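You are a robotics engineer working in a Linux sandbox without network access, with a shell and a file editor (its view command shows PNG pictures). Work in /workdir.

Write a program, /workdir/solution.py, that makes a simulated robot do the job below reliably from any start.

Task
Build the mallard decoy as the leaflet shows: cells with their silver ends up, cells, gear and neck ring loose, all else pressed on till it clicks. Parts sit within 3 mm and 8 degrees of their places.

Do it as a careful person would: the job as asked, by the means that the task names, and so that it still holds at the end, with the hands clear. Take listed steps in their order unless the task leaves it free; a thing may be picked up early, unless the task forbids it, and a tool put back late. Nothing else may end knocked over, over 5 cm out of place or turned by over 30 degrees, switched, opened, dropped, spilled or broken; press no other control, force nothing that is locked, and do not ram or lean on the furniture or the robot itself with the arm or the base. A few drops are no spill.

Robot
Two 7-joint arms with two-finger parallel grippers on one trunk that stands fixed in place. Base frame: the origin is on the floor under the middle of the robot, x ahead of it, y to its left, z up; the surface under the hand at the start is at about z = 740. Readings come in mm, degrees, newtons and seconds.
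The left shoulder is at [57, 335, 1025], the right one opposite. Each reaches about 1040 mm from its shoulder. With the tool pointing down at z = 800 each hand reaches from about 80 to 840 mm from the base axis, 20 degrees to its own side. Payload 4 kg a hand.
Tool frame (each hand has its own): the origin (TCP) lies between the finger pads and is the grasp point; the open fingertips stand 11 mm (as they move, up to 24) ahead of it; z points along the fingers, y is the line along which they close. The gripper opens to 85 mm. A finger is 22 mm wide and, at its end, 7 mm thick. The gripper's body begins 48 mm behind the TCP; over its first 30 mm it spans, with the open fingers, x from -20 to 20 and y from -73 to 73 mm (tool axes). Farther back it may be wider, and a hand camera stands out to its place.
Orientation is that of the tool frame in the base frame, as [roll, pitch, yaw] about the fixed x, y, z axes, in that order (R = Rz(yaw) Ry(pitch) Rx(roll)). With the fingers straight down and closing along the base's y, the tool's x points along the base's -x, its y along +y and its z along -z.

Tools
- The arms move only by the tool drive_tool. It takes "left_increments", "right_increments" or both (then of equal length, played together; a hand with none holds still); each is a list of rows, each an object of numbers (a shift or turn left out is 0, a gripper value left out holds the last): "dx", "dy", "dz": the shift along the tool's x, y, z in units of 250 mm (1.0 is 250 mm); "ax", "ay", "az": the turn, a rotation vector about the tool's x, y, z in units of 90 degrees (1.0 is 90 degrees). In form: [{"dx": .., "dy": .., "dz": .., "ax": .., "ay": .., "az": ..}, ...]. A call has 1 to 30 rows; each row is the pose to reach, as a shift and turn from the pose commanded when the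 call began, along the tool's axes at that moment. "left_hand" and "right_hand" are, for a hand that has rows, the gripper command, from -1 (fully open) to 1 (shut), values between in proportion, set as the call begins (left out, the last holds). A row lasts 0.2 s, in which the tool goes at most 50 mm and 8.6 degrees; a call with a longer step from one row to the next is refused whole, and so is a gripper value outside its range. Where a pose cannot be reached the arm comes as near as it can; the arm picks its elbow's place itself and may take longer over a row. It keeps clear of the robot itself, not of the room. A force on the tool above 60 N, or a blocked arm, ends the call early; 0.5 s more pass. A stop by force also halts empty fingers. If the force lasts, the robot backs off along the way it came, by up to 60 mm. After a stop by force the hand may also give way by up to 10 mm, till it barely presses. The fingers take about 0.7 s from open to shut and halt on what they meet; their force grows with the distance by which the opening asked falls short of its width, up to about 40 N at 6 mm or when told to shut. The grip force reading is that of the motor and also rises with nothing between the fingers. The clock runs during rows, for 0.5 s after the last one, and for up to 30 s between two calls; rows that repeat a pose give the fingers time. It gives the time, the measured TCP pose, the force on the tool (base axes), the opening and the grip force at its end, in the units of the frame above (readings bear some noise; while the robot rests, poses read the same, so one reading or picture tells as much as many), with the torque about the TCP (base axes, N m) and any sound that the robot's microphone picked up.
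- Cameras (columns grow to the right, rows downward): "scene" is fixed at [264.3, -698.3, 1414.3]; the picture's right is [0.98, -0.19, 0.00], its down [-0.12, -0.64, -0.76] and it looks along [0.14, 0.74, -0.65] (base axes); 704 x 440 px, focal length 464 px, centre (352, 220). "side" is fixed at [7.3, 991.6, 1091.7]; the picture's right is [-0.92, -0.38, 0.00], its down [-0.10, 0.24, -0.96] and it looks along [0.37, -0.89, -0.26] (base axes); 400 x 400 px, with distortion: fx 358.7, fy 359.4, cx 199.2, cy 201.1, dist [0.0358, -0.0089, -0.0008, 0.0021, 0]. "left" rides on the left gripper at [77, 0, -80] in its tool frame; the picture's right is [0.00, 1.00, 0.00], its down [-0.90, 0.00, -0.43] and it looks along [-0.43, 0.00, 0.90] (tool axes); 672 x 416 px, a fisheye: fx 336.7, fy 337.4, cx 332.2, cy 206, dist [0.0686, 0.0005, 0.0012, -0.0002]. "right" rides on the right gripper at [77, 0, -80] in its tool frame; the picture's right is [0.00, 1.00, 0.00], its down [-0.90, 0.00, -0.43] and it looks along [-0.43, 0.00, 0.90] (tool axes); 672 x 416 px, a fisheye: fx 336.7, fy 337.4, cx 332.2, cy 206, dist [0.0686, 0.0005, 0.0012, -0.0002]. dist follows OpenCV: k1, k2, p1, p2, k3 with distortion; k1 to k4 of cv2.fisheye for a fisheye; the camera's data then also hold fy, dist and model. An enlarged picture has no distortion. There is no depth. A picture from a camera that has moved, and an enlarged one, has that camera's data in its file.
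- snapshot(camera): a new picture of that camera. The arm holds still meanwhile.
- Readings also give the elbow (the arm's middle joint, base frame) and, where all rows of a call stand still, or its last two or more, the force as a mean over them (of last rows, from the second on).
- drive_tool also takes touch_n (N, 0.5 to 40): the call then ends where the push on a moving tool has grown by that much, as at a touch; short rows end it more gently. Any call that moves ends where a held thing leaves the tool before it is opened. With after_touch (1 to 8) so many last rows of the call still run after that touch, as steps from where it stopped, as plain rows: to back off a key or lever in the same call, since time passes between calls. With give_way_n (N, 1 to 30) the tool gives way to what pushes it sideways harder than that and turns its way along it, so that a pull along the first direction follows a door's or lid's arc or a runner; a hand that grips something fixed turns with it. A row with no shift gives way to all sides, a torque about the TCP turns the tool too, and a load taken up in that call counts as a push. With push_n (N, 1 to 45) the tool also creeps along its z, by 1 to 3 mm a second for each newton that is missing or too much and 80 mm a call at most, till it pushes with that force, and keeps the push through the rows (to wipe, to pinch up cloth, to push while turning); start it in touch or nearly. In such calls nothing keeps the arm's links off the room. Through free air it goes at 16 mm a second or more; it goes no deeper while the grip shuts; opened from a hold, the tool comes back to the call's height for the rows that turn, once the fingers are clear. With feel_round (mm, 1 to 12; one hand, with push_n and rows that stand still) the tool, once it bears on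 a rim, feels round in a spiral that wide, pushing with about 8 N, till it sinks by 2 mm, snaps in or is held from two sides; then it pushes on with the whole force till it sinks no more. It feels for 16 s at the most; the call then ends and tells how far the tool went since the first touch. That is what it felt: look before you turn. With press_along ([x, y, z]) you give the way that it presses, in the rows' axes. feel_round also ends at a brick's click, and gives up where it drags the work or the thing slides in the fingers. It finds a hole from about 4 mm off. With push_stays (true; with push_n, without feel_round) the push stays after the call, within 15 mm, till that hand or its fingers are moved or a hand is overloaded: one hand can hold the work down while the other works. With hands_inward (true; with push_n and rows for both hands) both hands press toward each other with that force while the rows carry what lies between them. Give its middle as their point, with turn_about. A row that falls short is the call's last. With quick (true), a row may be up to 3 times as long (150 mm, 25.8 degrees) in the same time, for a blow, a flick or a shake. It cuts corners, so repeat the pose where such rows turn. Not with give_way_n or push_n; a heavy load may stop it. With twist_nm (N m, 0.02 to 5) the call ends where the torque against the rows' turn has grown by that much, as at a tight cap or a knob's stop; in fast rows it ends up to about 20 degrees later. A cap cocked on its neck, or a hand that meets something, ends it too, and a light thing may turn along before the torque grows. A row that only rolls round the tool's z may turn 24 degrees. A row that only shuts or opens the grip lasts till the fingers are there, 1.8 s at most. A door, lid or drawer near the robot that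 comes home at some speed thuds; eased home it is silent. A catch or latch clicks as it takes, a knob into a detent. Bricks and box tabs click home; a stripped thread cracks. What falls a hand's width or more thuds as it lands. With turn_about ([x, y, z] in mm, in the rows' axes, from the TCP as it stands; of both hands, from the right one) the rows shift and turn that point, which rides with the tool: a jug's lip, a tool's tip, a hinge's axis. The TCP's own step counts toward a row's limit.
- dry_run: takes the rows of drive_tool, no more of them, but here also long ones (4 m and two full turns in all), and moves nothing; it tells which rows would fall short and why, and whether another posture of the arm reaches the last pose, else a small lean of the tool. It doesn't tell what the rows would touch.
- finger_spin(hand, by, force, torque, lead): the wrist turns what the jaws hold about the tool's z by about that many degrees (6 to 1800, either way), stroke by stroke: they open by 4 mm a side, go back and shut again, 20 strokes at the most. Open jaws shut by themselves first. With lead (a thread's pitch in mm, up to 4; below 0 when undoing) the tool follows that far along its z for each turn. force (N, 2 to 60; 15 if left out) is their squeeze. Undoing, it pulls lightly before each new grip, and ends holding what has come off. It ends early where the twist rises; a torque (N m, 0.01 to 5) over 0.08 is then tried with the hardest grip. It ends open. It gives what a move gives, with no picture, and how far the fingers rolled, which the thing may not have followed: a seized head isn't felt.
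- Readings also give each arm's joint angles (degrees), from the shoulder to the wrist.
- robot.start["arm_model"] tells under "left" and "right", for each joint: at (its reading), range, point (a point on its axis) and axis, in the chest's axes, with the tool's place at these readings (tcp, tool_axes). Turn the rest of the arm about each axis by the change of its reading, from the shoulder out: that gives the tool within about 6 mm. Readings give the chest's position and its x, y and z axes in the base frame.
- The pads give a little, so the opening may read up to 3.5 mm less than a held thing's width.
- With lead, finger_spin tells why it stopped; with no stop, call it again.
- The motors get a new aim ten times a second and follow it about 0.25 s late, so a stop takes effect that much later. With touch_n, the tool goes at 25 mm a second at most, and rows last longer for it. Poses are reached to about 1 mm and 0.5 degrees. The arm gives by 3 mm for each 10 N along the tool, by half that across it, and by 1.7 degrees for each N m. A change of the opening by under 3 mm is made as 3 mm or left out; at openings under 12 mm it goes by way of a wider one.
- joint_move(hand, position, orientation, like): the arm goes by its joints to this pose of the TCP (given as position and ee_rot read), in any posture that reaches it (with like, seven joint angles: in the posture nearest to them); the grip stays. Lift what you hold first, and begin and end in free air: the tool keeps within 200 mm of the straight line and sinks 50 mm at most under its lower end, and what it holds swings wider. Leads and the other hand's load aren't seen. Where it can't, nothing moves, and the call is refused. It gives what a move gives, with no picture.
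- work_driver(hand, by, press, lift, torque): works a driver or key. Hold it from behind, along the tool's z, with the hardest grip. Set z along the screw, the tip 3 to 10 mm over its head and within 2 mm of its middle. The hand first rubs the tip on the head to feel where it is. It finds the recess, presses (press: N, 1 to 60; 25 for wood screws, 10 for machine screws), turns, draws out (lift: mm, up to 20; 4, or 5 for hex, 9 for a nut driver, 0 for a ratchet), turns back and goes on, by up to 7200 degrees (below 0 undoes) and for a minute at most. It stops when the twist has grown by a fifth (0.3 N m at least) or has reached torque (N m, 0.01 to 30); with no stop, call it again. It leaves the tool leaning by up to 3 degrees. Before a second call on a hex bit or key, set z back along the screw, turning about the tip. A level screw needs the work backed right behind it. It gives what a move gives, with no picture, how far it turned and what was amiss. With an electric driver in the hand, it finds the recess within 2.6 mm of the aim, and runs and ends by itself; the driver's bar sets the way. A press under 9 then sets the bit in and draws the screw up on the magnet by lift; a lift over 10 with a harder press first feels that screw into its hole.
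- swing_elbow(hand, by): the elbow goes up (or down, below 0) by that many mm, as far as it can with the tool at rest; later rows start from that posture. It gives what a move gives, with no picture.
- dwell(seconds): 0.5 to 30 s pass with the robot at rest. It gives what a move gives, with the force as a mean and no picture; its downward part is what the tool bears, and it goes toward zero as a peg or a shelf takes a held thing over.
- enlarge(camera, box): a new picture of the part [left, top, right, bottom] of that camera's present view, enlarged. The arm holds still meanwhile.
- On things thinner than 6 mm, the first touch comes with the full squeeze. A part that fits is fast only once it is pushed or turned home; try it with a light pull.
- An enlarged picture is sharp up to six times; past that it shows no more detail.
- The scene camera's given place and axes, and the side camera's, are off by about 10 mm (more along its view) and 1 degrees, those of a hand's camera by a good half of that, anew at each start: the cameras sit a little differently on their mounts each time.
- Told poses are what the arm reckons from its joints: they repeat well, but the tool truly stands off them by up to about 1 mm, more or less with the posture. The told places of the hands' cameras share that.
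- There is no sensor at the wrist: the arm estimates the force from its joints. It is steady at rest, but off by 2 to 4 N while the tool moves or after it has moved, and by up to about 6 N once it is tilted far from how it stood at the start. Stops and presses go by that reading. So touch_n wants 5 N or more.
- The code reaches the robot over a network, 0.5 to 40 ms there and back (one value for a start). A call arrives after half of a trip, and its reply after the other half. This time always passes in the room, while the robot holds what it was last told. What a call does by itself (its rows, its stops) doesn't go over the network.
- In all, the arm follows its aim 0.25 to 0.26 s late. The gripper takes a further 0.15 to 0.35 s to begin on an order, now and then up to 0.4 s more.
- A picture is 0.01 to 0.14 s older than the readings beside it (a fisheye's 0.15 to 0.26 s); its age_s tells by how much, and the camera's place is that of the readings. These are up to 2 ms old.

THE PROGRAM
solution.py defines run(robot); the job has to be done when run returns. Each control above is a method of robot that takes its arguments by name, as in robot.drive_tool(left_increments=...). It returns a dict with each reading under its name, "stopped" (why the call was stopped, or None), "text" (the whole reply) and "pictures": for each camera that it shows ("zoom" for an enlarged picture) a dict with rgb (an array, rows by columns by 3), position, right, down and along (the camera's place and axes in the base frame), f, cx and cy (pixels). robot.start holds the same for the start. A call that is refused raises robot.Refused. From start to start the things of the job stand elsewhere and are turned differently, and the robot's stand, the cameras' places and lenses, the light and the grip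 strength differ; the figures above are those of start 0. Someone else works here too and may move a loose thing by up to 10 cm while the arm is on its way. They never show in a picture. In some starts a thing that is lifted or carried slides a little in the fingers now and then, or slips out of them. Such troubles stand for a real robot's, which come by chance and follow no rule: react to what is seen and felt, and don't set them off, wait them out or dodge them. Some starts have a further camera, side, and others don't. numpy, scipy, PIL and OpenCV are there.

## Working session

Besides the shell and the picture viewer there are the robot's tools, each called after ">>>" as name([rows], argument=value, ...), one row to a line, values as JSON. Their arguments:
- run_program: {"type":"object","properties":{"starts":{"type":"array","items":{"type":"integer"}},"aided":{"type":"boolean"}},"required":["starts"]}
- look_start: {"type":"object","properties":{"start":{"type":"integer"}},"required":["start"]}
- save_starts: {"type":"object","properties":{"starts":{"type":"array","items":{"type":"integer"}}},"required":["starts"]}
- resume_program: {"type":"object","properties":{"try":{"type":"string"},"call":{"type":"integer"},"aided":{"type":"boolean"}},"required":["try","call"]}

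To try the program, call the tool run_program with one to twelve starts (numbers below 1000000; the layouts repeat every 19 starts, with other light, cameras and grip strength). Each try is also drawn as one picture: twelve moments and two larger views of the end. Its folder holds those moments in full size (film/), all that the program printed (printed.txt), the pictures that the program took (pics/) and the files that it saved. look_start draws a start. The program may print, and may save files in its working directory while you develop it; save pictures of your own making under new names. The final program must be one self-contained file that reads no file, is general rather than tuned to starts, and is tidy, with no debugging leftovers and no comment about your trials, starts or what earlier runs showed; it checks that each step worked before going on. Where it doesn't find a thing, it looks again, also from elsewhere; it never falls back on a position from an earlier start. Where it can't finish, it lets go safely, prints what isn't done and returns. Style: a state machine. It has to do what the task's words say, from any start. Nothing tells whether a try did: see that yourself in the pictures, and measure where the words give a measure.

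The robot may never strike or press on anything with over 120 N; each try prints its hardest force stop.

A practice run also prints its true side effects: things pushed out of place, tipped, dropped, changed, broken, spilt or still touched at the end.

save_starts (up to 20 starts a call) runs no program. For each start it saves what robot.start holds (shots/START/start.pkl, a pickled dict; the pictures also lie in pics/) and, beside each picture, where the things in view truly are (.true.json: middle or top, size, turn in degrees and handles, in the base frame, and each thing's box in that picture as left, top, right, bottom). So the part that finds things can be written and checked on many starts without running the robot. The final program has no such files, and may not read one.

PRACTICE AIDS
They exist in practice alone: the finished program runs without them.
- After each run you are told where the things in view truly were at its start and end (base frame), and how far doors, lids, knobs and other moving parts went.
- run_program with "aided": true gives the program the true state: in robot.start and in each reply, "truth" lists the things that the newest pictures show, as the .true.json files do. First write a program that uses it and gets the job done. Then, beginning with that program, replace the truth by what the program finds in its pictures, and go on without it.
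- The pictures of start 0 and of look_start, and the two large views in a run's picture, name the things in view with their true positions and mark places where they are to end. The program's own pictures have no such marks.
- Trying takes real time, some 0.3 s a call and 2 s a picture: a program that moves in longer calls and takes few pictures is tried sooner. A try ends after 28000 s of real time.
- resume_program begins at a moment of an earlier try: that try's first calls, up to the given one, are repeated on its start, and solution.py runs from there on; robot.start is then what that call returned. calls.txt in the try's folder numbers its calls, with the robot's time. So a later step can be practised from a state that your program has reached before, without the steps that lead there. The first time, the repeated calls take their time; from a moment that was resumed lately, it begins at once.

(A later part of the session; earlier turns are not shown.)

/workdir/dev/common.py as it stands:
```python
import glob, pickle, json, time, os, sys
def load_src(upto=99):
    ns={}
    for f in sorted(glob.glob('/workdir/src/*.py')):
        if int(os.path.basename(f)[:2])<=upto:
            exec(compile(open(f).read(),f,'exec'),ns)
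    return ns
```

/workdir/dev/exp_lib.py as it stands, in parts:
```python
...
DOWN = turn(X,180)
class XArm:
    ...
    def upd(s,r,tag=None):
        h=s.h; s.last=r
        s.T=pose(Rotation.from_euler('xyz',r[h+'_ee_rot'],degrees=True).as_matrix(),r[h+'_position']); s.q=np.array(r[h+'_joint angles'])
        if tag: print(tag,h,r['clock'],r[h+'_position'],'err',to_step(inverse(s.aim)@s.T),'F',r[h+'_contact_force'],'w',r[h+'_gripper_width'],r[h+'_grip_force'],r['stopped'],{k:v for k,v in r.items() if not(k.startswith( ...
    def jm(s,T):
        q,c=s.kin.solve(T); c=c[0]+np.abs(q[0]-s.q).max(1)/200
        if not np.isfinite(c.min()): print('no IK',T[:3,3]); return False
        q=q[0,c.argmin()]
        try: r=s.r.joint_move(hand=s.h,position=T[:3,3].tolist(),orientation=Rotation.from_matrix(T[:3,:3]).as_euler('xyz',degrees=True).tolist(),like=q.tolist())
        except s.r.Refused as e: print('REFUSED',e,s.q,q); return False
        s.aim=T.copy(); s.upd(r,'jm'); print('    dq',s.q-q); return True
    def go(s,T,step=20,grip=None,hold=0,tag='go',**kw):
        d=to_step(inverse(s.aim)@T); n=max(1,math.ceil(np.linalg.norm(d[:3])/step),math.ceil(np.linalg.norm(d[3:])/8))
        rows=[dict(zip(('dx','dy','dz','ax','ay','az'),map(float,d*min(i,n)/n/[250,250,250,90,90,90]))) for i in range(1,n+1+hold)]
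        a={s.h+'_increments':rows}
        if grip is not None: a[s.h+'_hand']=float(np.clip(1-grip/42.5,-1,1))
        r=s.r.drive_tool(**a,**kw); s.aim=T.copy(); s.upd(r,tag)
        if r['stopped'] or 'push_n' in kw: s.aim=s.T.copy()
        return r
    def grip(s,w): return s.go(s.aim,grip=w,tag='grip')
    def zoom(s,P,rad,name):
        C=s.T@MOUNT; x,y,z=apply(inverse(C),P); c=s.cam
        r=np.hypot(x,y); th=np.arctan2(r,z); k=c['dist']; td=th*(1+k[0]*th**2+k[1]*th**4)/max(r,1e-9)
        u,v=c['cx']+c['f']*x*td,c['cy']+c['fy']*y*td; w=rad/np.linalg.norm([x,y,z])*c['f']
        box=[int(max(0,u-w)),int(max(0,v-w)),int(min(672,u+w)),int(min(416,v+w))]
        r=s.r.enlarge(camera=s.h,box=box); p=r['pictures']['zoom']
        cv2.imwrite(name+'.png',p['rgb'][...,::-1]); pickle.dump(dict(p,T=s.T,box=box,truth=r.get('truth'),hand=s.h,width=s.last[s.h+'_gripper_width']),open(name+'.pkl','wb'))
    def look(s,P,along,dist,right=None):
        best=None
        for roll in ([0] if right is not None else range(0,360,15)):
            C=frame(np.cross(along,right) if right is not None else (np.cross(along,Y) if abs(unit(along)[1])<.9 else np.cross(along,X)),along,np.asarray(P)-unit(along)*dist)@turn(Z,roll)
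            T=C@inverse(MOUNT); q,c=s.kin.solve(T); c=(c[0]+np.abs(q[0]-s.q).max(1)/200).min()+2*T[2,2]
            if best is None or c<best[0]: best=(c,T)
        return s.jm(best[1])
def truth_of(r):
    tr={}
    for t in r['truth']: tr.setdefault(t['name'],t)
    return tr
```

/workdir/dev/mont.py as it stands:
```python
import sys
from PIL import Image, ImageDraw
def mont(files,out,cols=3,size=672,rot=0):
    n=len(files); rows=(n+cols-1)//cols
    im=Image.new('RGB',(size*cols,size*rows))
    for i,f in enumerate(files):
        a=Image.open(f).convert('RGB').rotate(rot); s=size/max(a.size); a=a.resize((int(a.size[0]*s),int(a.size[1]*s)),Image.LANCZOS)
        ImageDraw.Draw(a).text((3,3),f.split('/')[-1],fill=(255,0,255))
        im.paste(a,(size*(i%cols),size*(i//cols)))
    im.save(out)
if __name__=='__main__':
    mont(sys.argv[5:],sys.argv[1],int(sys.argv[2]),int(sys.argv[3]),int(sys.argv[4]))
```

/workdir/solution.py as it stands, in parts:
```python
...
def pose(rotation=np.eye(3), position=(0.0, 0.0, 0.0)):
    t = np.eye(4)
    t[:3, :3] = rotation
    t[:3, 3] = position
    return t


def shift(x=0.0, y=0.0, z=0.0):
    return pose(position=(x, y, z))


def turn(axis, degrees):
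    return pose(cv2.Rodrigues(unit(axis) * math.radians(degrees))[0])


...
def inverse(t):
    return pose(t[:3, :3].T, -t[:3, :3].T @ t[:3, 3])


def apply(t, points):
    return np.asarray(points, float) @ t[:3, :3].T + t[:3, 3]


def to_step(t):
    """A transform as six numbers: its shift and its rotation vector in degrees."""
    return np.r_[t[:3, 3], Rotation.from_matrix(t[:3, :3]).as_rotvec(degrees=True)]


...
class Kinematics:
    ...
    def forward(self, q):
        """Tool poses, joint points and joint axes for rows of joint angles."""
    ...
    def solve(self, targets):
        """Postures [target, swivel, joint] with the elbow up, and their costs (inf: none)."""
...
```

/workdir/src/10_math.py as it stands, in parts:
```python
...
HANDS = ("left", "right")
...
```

View /workdir/view/a.png

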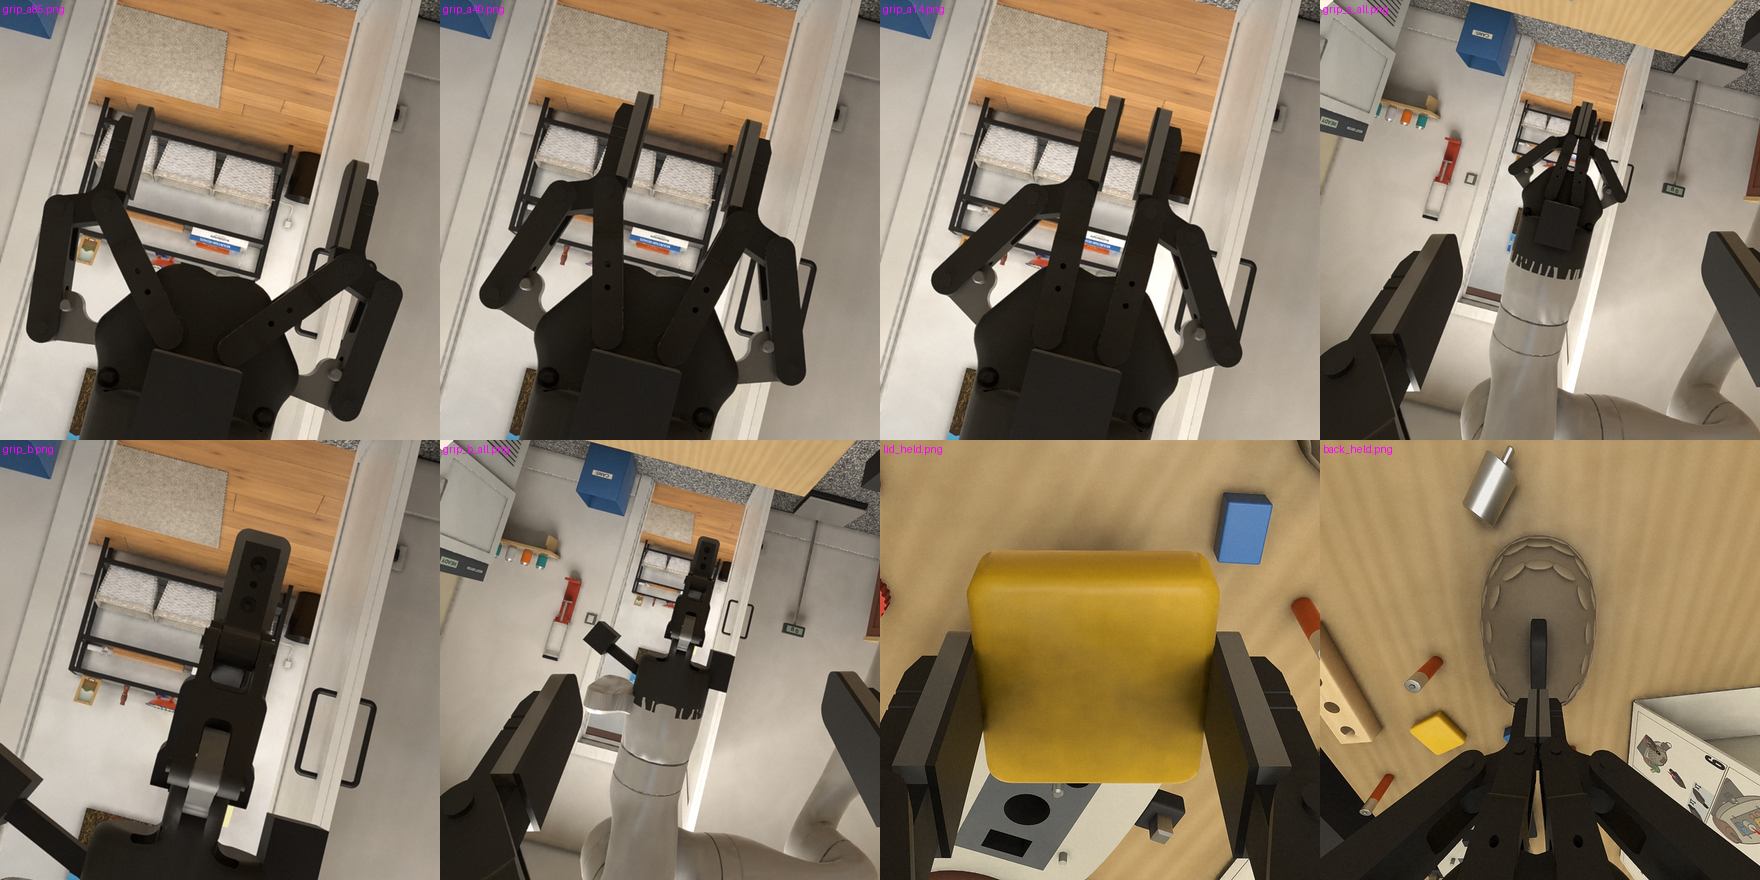

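View /workdir/view/b.png

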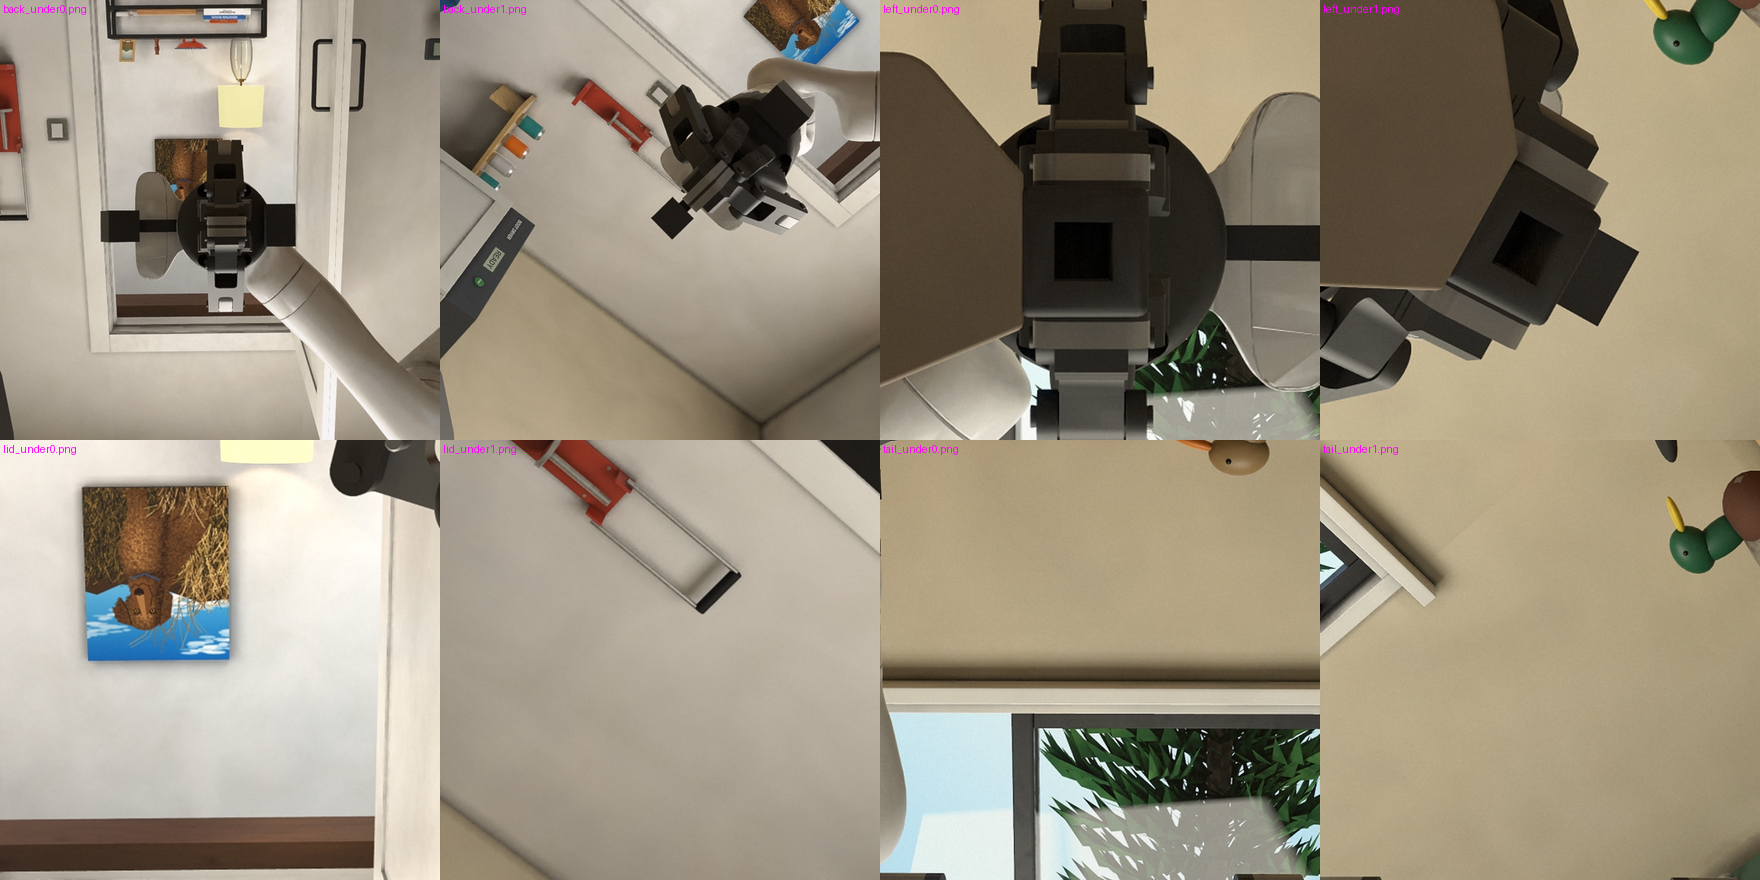

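```bash
cd /workdir; python3 - <<'E'
s=open('dev/exp_lib.py').read()
s=s.replace("""        try: r=s.r.joint_move(""","""        n=max(1,math.ceil(np.abs(q-s.q)[:6].max()/40)); q0=s.q.copy()
        for i in range(1,n):
            qi=q0+(q-q0)*i/n; Ti=s.kin.forward(qi[None])[0][0]
            try: s.upd(s.r.joint_move(hand=s.h,position=Ti[:3,3].tolist(),orientation=Rotation.from_matrix(Ti[:3,:3]).as_euler('xyz',degrees=True).tolist(),like=qi.tolist())); s.aim=Ti
            except s.r.Refused as e: print('REFUSED via',e,s.q,qi); return False
        try: r=s.r.joint_move(""").replace("; print('    dq',s.q-q)","")
open('dev/exp_lib.py','w').write(s)
E
cat > dev/exp2.py <<'E'
def run(robot):
    L,R=XArm(robot,'left'),XArm(robot,'right'); tr=truth_of(robot.start)
    R.jm(shift(450,-350,1100)@DOWN)
    def inspect(A,B,name,off,zt,opening,yaw_off,rad,probe=False):
        t=tr[name]; P=shift(*t['centre'][:2],740)@turn(Z,t['yaw'])
        best=None
        for fl in (0,180):
            G=P@shift(*off,zt)@turn(Z,yaw_off+fl)@DOWN; c=A.kin.solve(G)[1].min()
            if best is None or c<best[0]: best=(c,G)
        nm=name.split()[-1] if 'wing'!=name.split()[-1] else name.split()[0]
        G=best[1]; A.jm(shift(z=200)@G); A.grip(opening); r=A.go(shift(z=30)@G); print([x for x in r['truth'] if x['name']==name]);
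        A.zoom(apply(A.T,[0,0,40]),60,nm+'_pre')
        if probe:
            for w in (70,50,30,20):
                A.grip(w); r=A.go(shift(z=-20)@G,step=3,touch_n=6,tag='probe'); print(r['text'].split('\n')[0]); print([x for x in r['truth'] if x['name']==name]); A.zoom(apply(A.T,[0,0,20]),40,nm+f'_probe{w}'); A.go(shift(z=30)@G)
            A.grip(opening)
        r=A.go(G,step=4,touch_n=6); print([x for x in r['truth'] if x['name']==name]);A.grip(0); r=A.go(shift(z=200)@A.aim)
        if r['stopped']: A.grip(opening); A.go(shift(z=200)@G); return
        A.zoom(apply(A.T,[0,0,20]),rad,nm+'_held')
        sg=1 if A is L else -1
        S=shift(520,sg*130,1080)@turn(X,-sg*75)@DOWN
        A.jm(S); Pp=apply(S,[0,0,zt])
        B.look(Pp,-S[:3,2],240+rad*.5); B.zoom(Pp,rad,nm+'_under0')
        B.look(Pp,-S[:3,2]+[0.5,0,0],240+rad*.5); B.zoom(Pp,rad,nm+'_under1')
        B.jm(shift(450,-sg*380,1100)@DOWN)
        A.jm(shift(z=200)@G); A.go(shift(z=20)@G);A.go(G,step=4,touch_n=6); A.grip(opening); A.go(shift(z=250)@G)
    inspect(L,R,'decoy back',(0,0),82,30,0,100,True)
    inspect(L,R,'yellow cell lid',(0,0),24,66,90,45)
    L.jm(shift(450,380,1100)@DOWN)
    inspect(R,L,'decoy tail',(22,0),28,50,0,50)
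E
cat src/10* src/20* dev/exp_lib.py dev/exp2.py > solution.py
```

```text
(no output)
```

>>> run_program(starts=[3], aided=true)

```text
start 3: the program ran to its end; ended at 215 s after 94 calls; force stops 0; side effects: none; picture: runs/007_start3/film.png
truly, at the start (base frame, mm): decoy hull middle [480.0, -31.0, 802.0], turned -90.0 degrees; orange cell middle [323.0, 69.0, 765.0], turned 105.0 degrees; orange cell middle [603.0, 104.0, 765.0], turned -73.0 degrees; orange cell middle [297.0, -28.0, 765.0], turned 176.0 degrees; orange cell middle [455.0, 259.0, 765.0], turned 82.0 degrees; red drive gear middle [341.0, -8.0, 744.0], turned -174.0 degrees; white neck ring middle [300.0, -141.0, 744.0], turned 17.0 degrees; yellow cell lid middle [430.0, 157.0, 746.0], turned 25.0 degrees; wing motor middle [549.0, 406.0, 753.0], turned 49.0 degrees; blue receiver middle [534.0, 138.0, 748.0], turned 111.0 degrees; decoy back middle [571.0, 275.0, 776.0], turned -95.0 degrees; green drake head middle [481.0, -424.0, 757.0], turned -161.0 degrees; decoy tail middle [344.0, -514.0, 755.0], turned -72.0 degrees; left decoy wing middle [440.0, -260.0, 750.0], turned -126.0 degrees; right decoy wing middle [604.0, -298.0, 750.0], turned 15.0 degrees; drilled block middle [335.0, 240.0, 751.0], turned -90.0 degrees
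truly, at the end (base frame, mm): decoy hull middle [480.0, -31.0, 802.0], turned -90.0 degrees; orange cell middle [323.0, 69.0, 765.0], turned 105.0 degrees; orange cell middle [603.0, 104.0, 765.0], turned -73.0 degrees; orange cell middle [297.0, -28.0, 765.0], turned 176.0 degrees; orange cell middle [455.0, 259.0, 765.0], turned 82.0 degrees; red drive gear middle [341.0, -8.0, 744.0], turned -174.0 degrees; white neck ring middle [300.0, -141.0, 744.0], turned 17.0 degrees; yellow cell lid middle [430.0, 157.0, 746.0], turned 25.0 degrees; wing motor middle [549.0, 406.0, 753.0], turned 49.0 degrees; blue receiver middle [534.0, 138.0, 748.0], turned 111.0 degrees; decoy back middle [571.0, 275.0, 776.0], turned -95.0 degrees; green drake head middle [481.0, -424.0, 757.0], turned -161.0 degrees; decoy tail middle [344.0, -515.0, 755.0], turned -72.0 degrees; left decoy wing middle [440.0, -260.0, 750.0], turned -126.0 degrees; right decoy wing middle [604.0, -298.0, 750.0], turned 15.0 degrees; drilled block middle [335.0, 240.0, 751.0], turned -90.0 degrees
.  ] F [1.1, -1.0, -1.4] w 66.0 0.1 None 
jm left 161.3 [450.0, 379.8, 1099.8] err [ 0.   0.2  0.2 -0.2  0.1 -0.2] F [0.6, 0.4, -0.2] w 66.0 0.0 None 
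jm right 168.9 [350.7, -535.5, 968.1] err [-0.52 -0.27 -0.1  -0.2   0.1   0.1 ] F [3.9, 0.2, 0.1] w 85.1 0.1 None 
grip right 170.2 [350.8, -535.5, 968.2] err [-0.55 -0.18 -0.2  -0.2   0.1   0.1 ] F [3.9, 0.1, 0.2] w 50.4 0.1 None 
go right 172.5 [350.8, -535.2, 797.8] err [-0.26 -0.08  0.2  -0.2   0.2   0.1 ] F [3.1, -0.6, 0.1] w 49.9 0.1 None 
[{'name': 'decoy tail', 'centre': [344.0, -514.0, 755.0], 'size': [74.0, 41.0, 29.0], 'yaw': -72.0, 'tilt': 0, 'foot_top_z': [740.0, 769.0]}]
go right 174.7 [350.7, -534.8, 768.1] err [ 0.15 -0.06 -0.1  -0.2   0.2   0.1 ] F [2.4, -0.2, -0.8] w 50.4 0.0 None 
[{'name': 'decoy tail', 'centre': [344.0, -514.0, 755.0], 'size': [74.0, 41.0, 29.0], 'yaw': -72.0, 'tilt': 0, 'foot_top_z': [740.0, 769.0]}]
grip right 175.8 [350.6, -534.6, 768.1] err [ 0.37 -0.09 -0.1  -0.2   0.2   0.1 ] F [2.4, -0.1, -0.8] w 34.0 41.7 None 
go right 178.3 [350.0, -535.0, 968.0] err [ 0.17 -0.78  0.   -0.2   0.2   0.1 ] F [1.3, -0.3, 0.8] w 34.0 41.6 None 
jm right 185.3 [520.1, -130.1, 1079.8] err [ 0.1   0.22 -0.04  0.2  -0.19 -0.05] F [4.3, -1.4, -4.8] w 34.0 41.4 None 
jm left 190.8 [519.7, 59.6, 1065.2] err [ 0.14 -0.3   0.9   0.29  0.23  0.09] F [1.3, -0.7, -0.8] w 66.0 0.0 None 
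jm left 193.2 [470.6, 52.1, 1057.7] err [-0.23 -0.17  0.1  -0.23  0.11  0.  ] F [1.7, 0.7, -1.9] w 66.0 0.1 None 
jm left 200.0 [450.5, 381.0, 1100.4] err [ 0.5 -1.  -0.4  0.   0.   0. ] F [0.5, -1.6, -0.4] w 66.0 0.0 None 
jm right 206.9 [350.6, -534.5, 968.0] err [ 0.46 -0.06  0.    0.1  -0.1   0.1 ] F [3.7, -0.5, -0.1] w 34.0 41.5 None 
go right 209.3 [351.0, -534.8, 787.6] err [ 0.05  0.23  0.4   0.1  -0.1   0.1 ] F [2.0, 0.2, 0.9] w 34.0 41.4 None 
go right 211.2 [350.7, -534.7, 770.3] err [ 0.24 -0.02 -2.3   0.1   0.    0.1 ] F [2.5, -1.5, 1.0] w 34.0 42.0 stopped in row 5 (right hand): the force on the tool changed by as much as was asked; the commanded pose now lies on the row's line, as far along as the tool got {'stopped in row 5 (right hand)': "the force on the tool changed by as much as was asked; the commanded pose now lies on the row's line, as far along as the tool got"}
grip right 212.3 [350.7, -534.6, 770.2] err [0.1  0.03 0.1  0.   0.   0.  ] F [2.9, -1.5, 0.2] w 50.4 0.0 None 
go right 215.4 [350.0, -534.9, 1018.5] err [ 0.27 -0.75 -0.5   0.1   0.    0.1 ] F [0.9, -0.8, -0.5] w 50.4 0.0 None
```

```bash
cd /workdir; R=runs/007_start3; cut -c1-170 $R/printed.txt | sed -n '2,32p'; python3 dev/mont.py view/b.png 4 440 0 $R/back_pre.png $R/back_probe30.png $R/*_under?.png
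```

```text
jm left 22.0 [571.0, 274.5, 1022.4] err [-0.5   0.04 -0.4   0.1  -0.   -0.  ] F [0.6, -2.2, -1.6] w 85.1 0.0 None 
grip left 23.5 [571.0, 274.5, 1022.5] err [-0.5   0.04 -0.5   0.1   0.    0.1 ] F [0.6, -2.1, -1.7] w 30.4 0.1 None 
go left 25.8 [571.1, 275.2, 851.6] err [0.21 0.08 0.4  0.2  0.   0.1 ] F [0.2, -1.8, -1.4] w 30.4 0.1 None 
[{'name': 'decoy back', 'centre': [571.0, 275.0, 776.0], 'size': [178.0, 112.0, 73.0], 'yaw': -95.0, 'tilt': 0, 'foot_top_z': [740.0, 813.0]}]
grip left 27.2 [571.1, 275.3, 851.6] err [0.31 0.07 0.4  0.2  0.   0.1 ] F [0.1, -1.9, -1.4] w 70.4 0.1 None 
probe left 31.1 [571.3, 275.0, 801.5] err [0.03 0.3  0.5  0.2  0.   0.1 ] F [1.9, -0.3, -1.8] w 70.4 0.1 None 
clock: 31.1
[{'name': 'decoy back', 'centre': [571.0, 275.0, 776.0], 'size': [178.0, 112.0, 73.0], 'yaw': -95.0, 'tilt': 0, 'foot_top_z': [740.0, 813.0]}]
go left 32.3 [570.8, 275.0, 852.4] err [-0.02 -0.2  -0.4   0.2   0.    0.1 ] F [1.1, -0.8, -2.5] w 70.4 0.1 None 
grip left 33.6 [570.9, 275.1, 852.4] err [ 0.09 -0.11 -0.4   0.1   0.    0.1 ] F [1.3, -0.9, -2.2] w 50.4 0.0 None 
probe left 37.4 [571.4, 274.9, 811.0] err [-0.06  0.41 -9.    0.2   0.    0.1 ] F [-1.1, 0.1, -0.7] w 50.4 0.4 stopped in row 17 (left hand): the force on the tool change
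clock: 37.4
[{'name': 'decoy back', 'centre': [571.0, 275.0, 776.0], 'size': [178.0, 112.0, 73.0], 'yaw': -95.0, 'tilt': 0, 'foot_top_z': [740.0, 813.0]}]
go left 38.6 [570.8, 274.8, 852.0] err [-0.22 -0.18  0.   -0.1  -0.    0.1 ] F [1.4, -0.5, -0.6] w 50.4 0.0 None 
grip left 39.7 [570.9, 274.8, 852.0] err [-0.21 -0.08  0.   -0.1  -0.    0.1 ] F [1.0, -0.4, -0.3] w 30.4 0.1 None 
probe left 43.2 [570.6, 275.4, 816.2] err [  0.36  -0.43 -14.2   -0.1    0.    -0.  ] F [1.1, -1.1, 1.3] w 30.4 0.0 stopped in row 15 (left hand): the force on the tool c
clock: 43.2
[{'name': 'decoy back', 'centre': [571.0, 275.0, 776.0], 'size': [178.0, 112.0, 73.0], 'yaw': -95.0, 'tilt': 0, 'foot_top_z': [740.0, 813.0]}]
go left 44.1 [571.2, 274.5, 852.1] err [-0.48  0.24 -0.1  -0.1   0.   -0.  ] F [2.0, 0.1, 0.8] w 30.4 0.1 None 
grip left 45.3 [571.0, 274.7, 851.9] err [-0.3   0.03  0.1  -0.1  -0.    0.1 ] F [1.9, -0.1, 1.1] w 20.5 0.1 None 
probe left 48.7 [571.4, 274.6, 818.2] err [ -0.36   0.43 -16.2   -0.    -0.     0.1 ] F [1.3, -0.1, 0.9] w 20.5 0.3 stopped in row 15 (left hand): the force on the tool c
clock: 48.7
[{'name': 'decoy back', 'centre': [571.0, 275.0, 776.0], 'size': [178.0, 112.0, 73.0], 'yaw': -95.0, 'tilt': 0, 'foot_top_z': [740.0, 813.0]}]
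go left 49.7 [570.7, 275.3, 852.3] err [ 0.27 -0.33 -0.3  -0.1  -0.    0.1 ] F [0.9, -0.7, -0.9] w 20.5 0.1 None 
grip left 50.8 [570.8, 275.4, 852.3] err [ 0.38 -0.23 -0.3  -0.1   0.   -0.3 ] F [0.8, -0.8, -0.9] w 30.4 0.0 None 
go left 52.9 [570.7, 275.3, 822.0] err [ 0.27 -0.33  0.   -0.1   0.   -0.3 ] F [0.9, -0.5, 0.1] w 30.4 0.0 None 
[{'name': 'decoy back', 'centre': [571.0, 275.0, 776.0], 'size': [178.0, 112.0, 73.0], 'yaw': -95.0, 'tilt': 0, 'foot_top_z': [740.0, 813.0]}]
grip left 54.2 [570.4, 275.3, 821.9] err [ 0.25 -0.62  0.1  -0.1   0.   -0.3 ] F [0.7, -0.7, 0.1] w 12.0 42.0 None 
go left 56.9 [570.3, 274.9, 1021.9] err [-0.16 -0.69  0.1  -0.1   0.   -0.3 ] F [1.9, -0.2, -0.3] w 12.0 42.0 None 
jm left 65.1 [519.9, 130.4, 1080.2] err [-0.1   0.09 -0.44 -0.1   0.    0.  ] F [-0.6, 0.1, -1.7] w 12.0 41.4 None 
jm right 70.2 [520.3, -136.8, 1044.7] err [ 0.35 -0.3   0.03 -0.09  0.13 -0.11] F [2.4, -0.3, -2.3] w 85.1 0.1 None 
```

View /workdir/view/b.png

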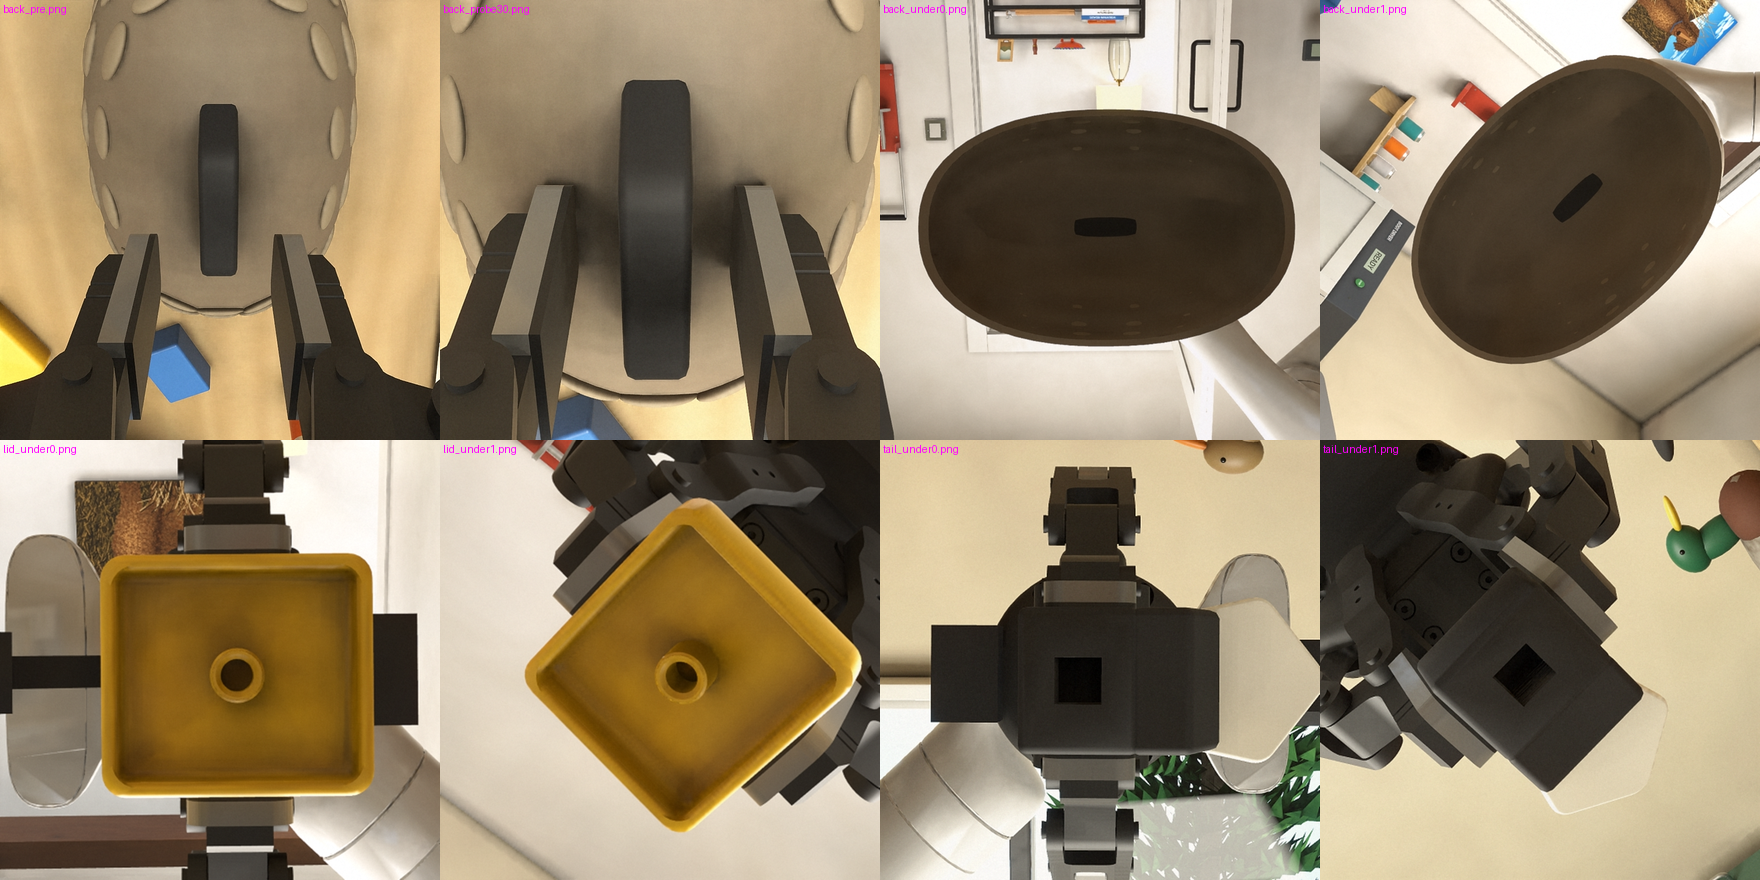

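```bash
cd /workdir
cat > dev/bp.py <<'E'
from common import *
globals().update(load_src())
np.set_printoptions(precision=1,suppress=True,linewidth=200)
def cam(f):
    p=pickle.load(open(f,'rb')); return p,pose(np.array([p['right'],p['down'],p['along']]).T,p['position'])
def bp(f,uv,z,B,sc):
    p,C=cam(f); out=[]
    for (u,v),zz in zip(uv,z):
        d=C[:3,:3]@[(u*sc-p['cx'])/p['f'],(v*sc-p['cy'])/p['f'],1]; out.append(C[:3,3]+d*(zz-C[2,3])/d[2])
    return apply(inverse(B),out)
B=shift(350,-63,740)@turn(Z,-42);R='/workdir/runs/003_start1/'
D=818
print(bp(R+'hull_top1.pkl',[(322,119),(225,226),(454,239),(357,346),(345,225),(156,435),(318,10),(564,235)],[D,D,D,D,D+25,D,D,D],B,1.12))
print(bp(R+'hull_top0.pkl',[(420,161),(41,279),(340,550),(69,299),(318,524),(500,125)],[D+10,D+7,D+7,D,D,D],B,1.12))
print(bp(R+'hull_top2.pkl',[(80,217),(377,487),(189,287),(126,356),(236,457),(299,387),(33,321),(280,545),(336,235)],[D+7,D+7]+[D]*7,B,1.12))
print(bp(R+'hull_top3.pkl',[(245,334),(401,60),(510,161)],[865,D,D],B,1.12))
print(bp(R+'hull_w0.pkl',[(319,238),(319,188),(369,237),(314,128),(430,236)],[822,820,820,810,810],B,1.12))
print(bp(R+'hull_w1.pkl',[(339,276)],[822],B,1.12))
for f in sorted(glob.glob('/workdir/runs/007_start3/*.pkl'))+sorted(glob.glob(R+'hull_[tw]*.pkl')):
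    p,C=cam(f); print(os.path.basename(f),p.get('hand'),np.round(to_step(inverse(p['T'])@C),2).tolist())
E
cd dev; python3 bp.py
```

```text
[[-47.8 -19.3  78. ]
 [-22.  -19.5  78. ]
 [-47.5  12.5  78. ]
 [-21.7  12.3  78. ]
 [-34.7  -3.3 103. ]
 [ 14.   -3.9  78. ]
 [-61.8 -32.8  78. ]
 [-61.1  26.7  78. ]]
[[-121.6   -1.3   88. ]
 [ -62.9  -36.6   85. ]
 [ -62.4   33.4   85. ]
 [ -62.7  -31.6   78. ]
 [ -62.4   28.3   78. ]
 [-137.2    5.1   78. ]]
[[ 43.9 -38.9  85. ]
 [ 44.5  30.7  85. ]
 [ 40.7 -17.2  78. ]
 [ 57.4 -17.4  78. ]
 [ 57.8   9.2  78. ]
 [ 41.    9.3  78. ]
 [ 63.8 -33.9  78. ]
 [ 64.3  25.6  78. ]
 [ 16.4  -3.9  78. ]]
[[107.4  -2.7 125. ]
 [ 55.7 -16.   78. ]
 [ 55.9  10.5  78. ]]
[[ -9.5 -80.   82. ]
 [-14.8 -84.7  80. ]
 [-14.4 -74.9  80. ]
 [-21.3 -91.4  70. ]
 [-20.9 -68.3  70. ]]
[[-6.8 76.1 82. ]]
back_held.pkl left [76.84, -1.26, -78.7, -20.02, -19.97, 88.36]
back_pre.pkl left [76.93, -1.12, -78.9, -20.09, -19.98, 88.29]
back_probe20.pkl left [77.04, -0.75, -78.9, -20.02, -19.95, 88.31]
back_probe30.pkl left [76.71, -0.85, -78.8, -19.99, -20.04, 88.38]
back_probe50.pkl left [77.05, -0.93, -78.6, -20.01, -20.0, 88.3]
back_probe70.pkl left [76.94, -1.02, -78.6, -20.05, -20.02, 88.28]
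back_under0.pkl right [77.28, -0.63, -80.06, -20.07, -19.92, 88.38]
back_under1.pkl right [76.82, -0.58, -80.1, -20.02, -19.89, 88.33]
lid_held.pkl left [77.2, -0.81, -78.77, -19.94, -20.0, 88.33]
lid_pre.pkl left [77.29, -0.77, -78.57, -20.01, -20.03, 88.33]
lid_under0.pkl right [77.24, -0.35, -80.18, -20.06, -19.96, 88.35]
lid_under1.pkl right [76.61, -0.76, -80.14, -19.98, -19.96, 88.34]
tail_held.pkl right [76.78, 0.61, -79.83, -20.02, -20.02, 88.35]
tail_pre.pkl right [76.72, 0.48, -79.73, -20.0, -20.03, 88.33]
tail_under0.pkl left [78.01, -0.83, -80.32, -20.02, -19.95, 88.41]
tail_under1.pkl left [78.52, 0.45, -80.03, -19.97, -20.02, 88.35]
hull_top0.pkl None [77.13, 0.28, -78.59, -19.96, -19.96, 88.44]
hull_top1.pkl None [77.23, 0.41, -77.92, -19.99, -19.9, 88.45]
hull_top2.pkl None [77.15, -0.1, -78.08, -20.02, -19.9, 88.45]
hull_top3.pkl None [77.14, 0.38, -77.88, -20.0, -19.96, 88.37]
hull_w0.pkl None [77.59, 0.44, -78.05, -19.96, -19.9, 88.4]
hull_w1.pkl None [77.18, 0.28, -78.09, -19.96, -19.99, 88.35]
```

```bash
cd /workdir; cat > dev/t_mount2.py <<'E'
from common import *
globals().update(load_src())
np.set_printoptions(precision=1,suppress=True,linewidth=200)
def cam(f):
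    p=pickle.load(open(f,'rb')); return p,pose(np.array([p['right'],p['down'],p['along']]).T,p['position'])
for f in sorted(glob.glob('/workdir/runs/004_start3/*[01].pkl'))+sorted(glob.glob('/workdir/runs/007_start3/*_[hu]*.pkl')):
    p,C=cam(f); print(os.path.basename(f)[:-4].ljust(12),p['T'][:3,3],p['T'][:3,0],C[:3,3]-apply(p['T'],[77,0,-80]))
for s in range(0,19,2):
  d=pickle.load(open(f'/workdir/shots/{s}/start.pkl','rb'));o=[]
  for h in HANDS:
    m=d['arm_model'][h];T=pose(np.array(m['tool_axes']).T,d[h+'_position']);p=d['pictures'][h]
    o+=[T[:3,3],p['position']-apply(T,[77,0,-80]),T[:3,3]-np.array(m['tcp'])-d['chest position']]
  print(s,*o)
E
cd dev; python3 t_mount2.py
```

```text
back0        [605.7 274.3 930.3] [-0.9  0.   0.4] [-0.9 -0.1 -1.3]
back1        [444.2 274.9 914.8] [-0.9 -0.  -0.5] [-0.8 -0.1 -1.1]
cell0        [358.   69.4 889.1] [-0.9 -0.   0.4] [-1.1 -0.1 -1.2]
cell1        [219.9  69.  886.7] [-0.9 -0.  -0.5] [-0.7 -0.2 -1.3]
gear0        [377.3  -8.5 868.3] [-0.9 -0.   0.4] [-0.6 -0.2 -1.2]
gear1        [238.2  -7.  865.3] [-0.9 -0.  -0.5] [-1.1  0.2 -1.4]
head0        [ 516.1 -424.5  882.4] [-0.9 -0.   0.4] [ 0.6 -0.2  0. ]
head1        [ 383.9 -424.6  878.7] [-0.9 -0.  -0.4] [ 0.5 -0.1 -0.6]
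left0        [ 475.1 -260.7  906.1] [-0.9 -0.   0.4] [ 0.4 -0.3 -0.5]
left1        [ 343.  -259.1  891.4] [-0.9  0.  -0.3] [ 0.4 -0.1 -0.5]
lid0         [465.2 156.8 870.6] [-0.9 -0.   0.4] [-1.   0.  -1.3]
lid1         [327.6 156.7 866.6] [-0.9 -0.  -0.5] [-0.8 -0.  -1.4]
motor0       [584.4 405.6 877.7] [-0.9  0.   0.4] [-0.9  0.2 -1.4]
motor1       [445.7 406.2 874.8] [-0.9  0.  -0.5] [-0.7  0.  -1.6]
receiver0    [569.4 138.6 871.9] [-0.9 -0.   0.4] [-0.5 -0.1 -1.1]
receiver1    [432. 138. 870.] [-0.9 -0.  -0.5] [-0.8  0.2 -1.5]
right0       [ 633.1 -293.7  905.7] [-0.9  0.   0.4] [ 0.4  0.  -0.6]
right1       [ 476.9 -298.7  889.2] [-0.9 -0.  -0.5] [ 0.4 -0.2 -0.3]
ring0        [ 334.8 -140.2  868.6] [-0.9  0.   0.4] [ 0.7 -0.1 -0.3]
ring1        [ 232.3 -141.2  866.1] [-1.   0.  -0.2] [ 0.7 -0.1 -0. ]
tail0        [ 380.9 -513.2  880.8] [-0.9  0.   0.4] [ 0.2 -0.4 -0.5]
tail1        [ 259.6 -514.1  876.2] [-0.9 -0.  -0.4] [ 0.5 -0.2 -0.1]
back_held    [ 570.3  274.9 1021.9] [0.1 1.  0. ] [-1.3 -0.1 -1.3]
back_under0  [ 520.3 -136.8 1044.7] [ 0.  -0.2 -1. ] [ 0.6 -0.1 -0.3]
back_under1  [ 459.7 -126.  1038.2] [-0.8  0.1 -0.7] [ 0.5 -0.2 -0.3]
lid_held     [429.7 157.  963.8] [-0.4  0.9  0. ] [-0.8 -0.2 -1.2]
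lid_under0   [ 520.1  -54.6 1066.6] [-0.  -0.2 -1. ] [ 0.4 -0.2 -0.2]
lid_under1   [ 471.5  -45.8 1058.9] [-0.8  0.1 -0.7] [ 0.8 -0.3 -0.3]
tail_held    [ 350. -535.  968.] [-0.3  1.   0. ] [ 0.6 -0.  -0.2]
tail_under0  [ 519.7   59.6 1065.2] [ 0.   0.2 -1. ] [-0.8  0.5 -0.9]
tail_under1  [ 470.6   52.1 1057.7] [-0.8 -0.1 -0.7] [-0.9 -0.  -1.3]
0 [ 456.7  294.3 1031.8] [ 0.7 -0.6 -1.4] [ 0. -0.  0.] [ 425.1 -173.4 1127.4] [-0.1  0.6 -0.1] [ 0.   0.3 -0.2]
2 [ 374.1   39.  1049.9] [-0.3  0.8 -0.9] [ 0.  -0.  -0.3] [ 508.1 -427.8 1075.6] [ 0.3 -0.5  0.1] [ 0.2  0.1 -0.4]
4 [ 410.6  356.7 1127.6] [ 0.5 -1.  -1.6] [0.1 0.4 0.3] [ 374.7  -30.1 1040.6] [ 0.   0.8 -0.5] [-0.   0.1  0.1]
6 [ 427.1  170.4 1064.3] [ 1.3 -0.1 -1.6] [-0.1 -0.1  0. ] [ 423.6 -178.9 1079. ] [-0.8  0.3 -0.3] [-0.1 -0.1  0.2]
8 [ 494.   226.7 1042.2] [-0.7 -0.4 -1. ] [-0.1 -0.1 -0.3] [ 501.  -210.4 1032.9] [ 0.4 -0.2 -0.2] [ 0.2 -0.  -0.2]
10 [ 542.    26.2 1095.5] [-0.4  0.4 -1.9] [-0.2  0.2  0.3] [ 391.4 -377.5 1134.5] [ 0.4 -0.7 -0.3] [ 0.2 -0.1  0.1]
12 [ 397.2  231.5 1108.4] [-0.7 -0.4 -1.4] [-0.1  0.   0.1] [ 448.9  -98.8 1123.3] [ 0.8 -0.1 -0.4] [0.2 0.3 0.1]
14 [ 419.3  188.1 1081.3] [ 0.2 -0.9 -1.1] [-0.3  0.1 -0.2] [ 427.4 -169.2 1066.4] [ 0.   0.6 -0.2] [-0.1  0.1 -0.2]
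16 [ 542.5  -23.8 1100.3] [ 1.   0.8 -1.6] [ 0.2  0.2 -0. ] [ 440.6 -446.2 1103.1] [-0.6 -0.2  0. ] [ 0.3  0.3 -0.2]
18 [ 424.6  338.9 1081.7] [-0.   0.7 -1.2] [-0.3  0.  -0.2] [ 375.5   13.4 1032.9] [ 0.3 -0.6 -0.3] [-0.3  0.1 -0.1]
```

```bash
cd /workdir; cat > dev/ortho.py <<'E'
from common import *
globals().update(load_src(20))
def cam(f):
    p=pickle.load(open(f,'rb')); return p,pose(np.array([p['right'],p['down'],p['along']]).T,p['position'])
def ortho(f,B,half,size=660,grid=10):
    p,C=cam(f); s=size/2/half
    u,v=np.meshgrid(np.arange(size),np.arange(size)); P=np.stack([(u-size/2)/s,-(v-size/2)/s,0*u],-1)
    Q=apply(inverse(C)@B,P); im=cv2.remap(p['rgb'],(Q[...,0]/Q[...,2]*p['f']+p['cx']).astype('f4'),(Q[...,1]/Q[...,2]*p['f']+p['cy']).astype('f4'),cv2.INTER_LINEAR)
    im=(255*(im/255.)**0.75).astype('u1'); ov=im.copy()
    for g in range(-int(half//grid)*grid,int(half)+1,grid):
        c=(255,255,0) if g==0 else (0,255,255)
        cv2.line(ov,(int(size/2+g*s),0),(int(size/2+g*s),size),c,1);cv2.line(ov,(0,int(size/2-g*s)),(size,int(size/2-g*s)),c,1)
    im=cv2.addWeighted(im,.75,ov,.25,0)
    for g in range(-int(half//grid)*grid,int(half)+1,grid):
        cv2.putText(im,str(g),(int(size/2+g*s)-8,12),0,.35,(0,0,255));cv2.putText(im,str(g),(0,int(size/2-g*s)+4),0,.35,(0,0,255))
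    return im
if __name__=='__main__':
    R='/workdir/runs/004_start3/'
    a=ortho(R+'left0.pkl',shift(440,-260,743)@turn(Z,-126),85)
    b=ortho(R+'head0.pkl',shift(481,-424,760)@turn(Z,-161)@turn(Z,0),55)
    c=ortho(R+'tail0.pkl',shift(344,-514,762)@turn(Z,-72),45)
    d=ortho(R+'back0.pkl',shift(571,275,745)@turn(Z,-95),105)
    cv2.imwrite('/workdir/view/a.png',np.vstack([np.hstack([a,b]),np.hstack([c,d])])[...,::-1])
E
cd dev; python3 ortho.py
```

```text
(no output)
```

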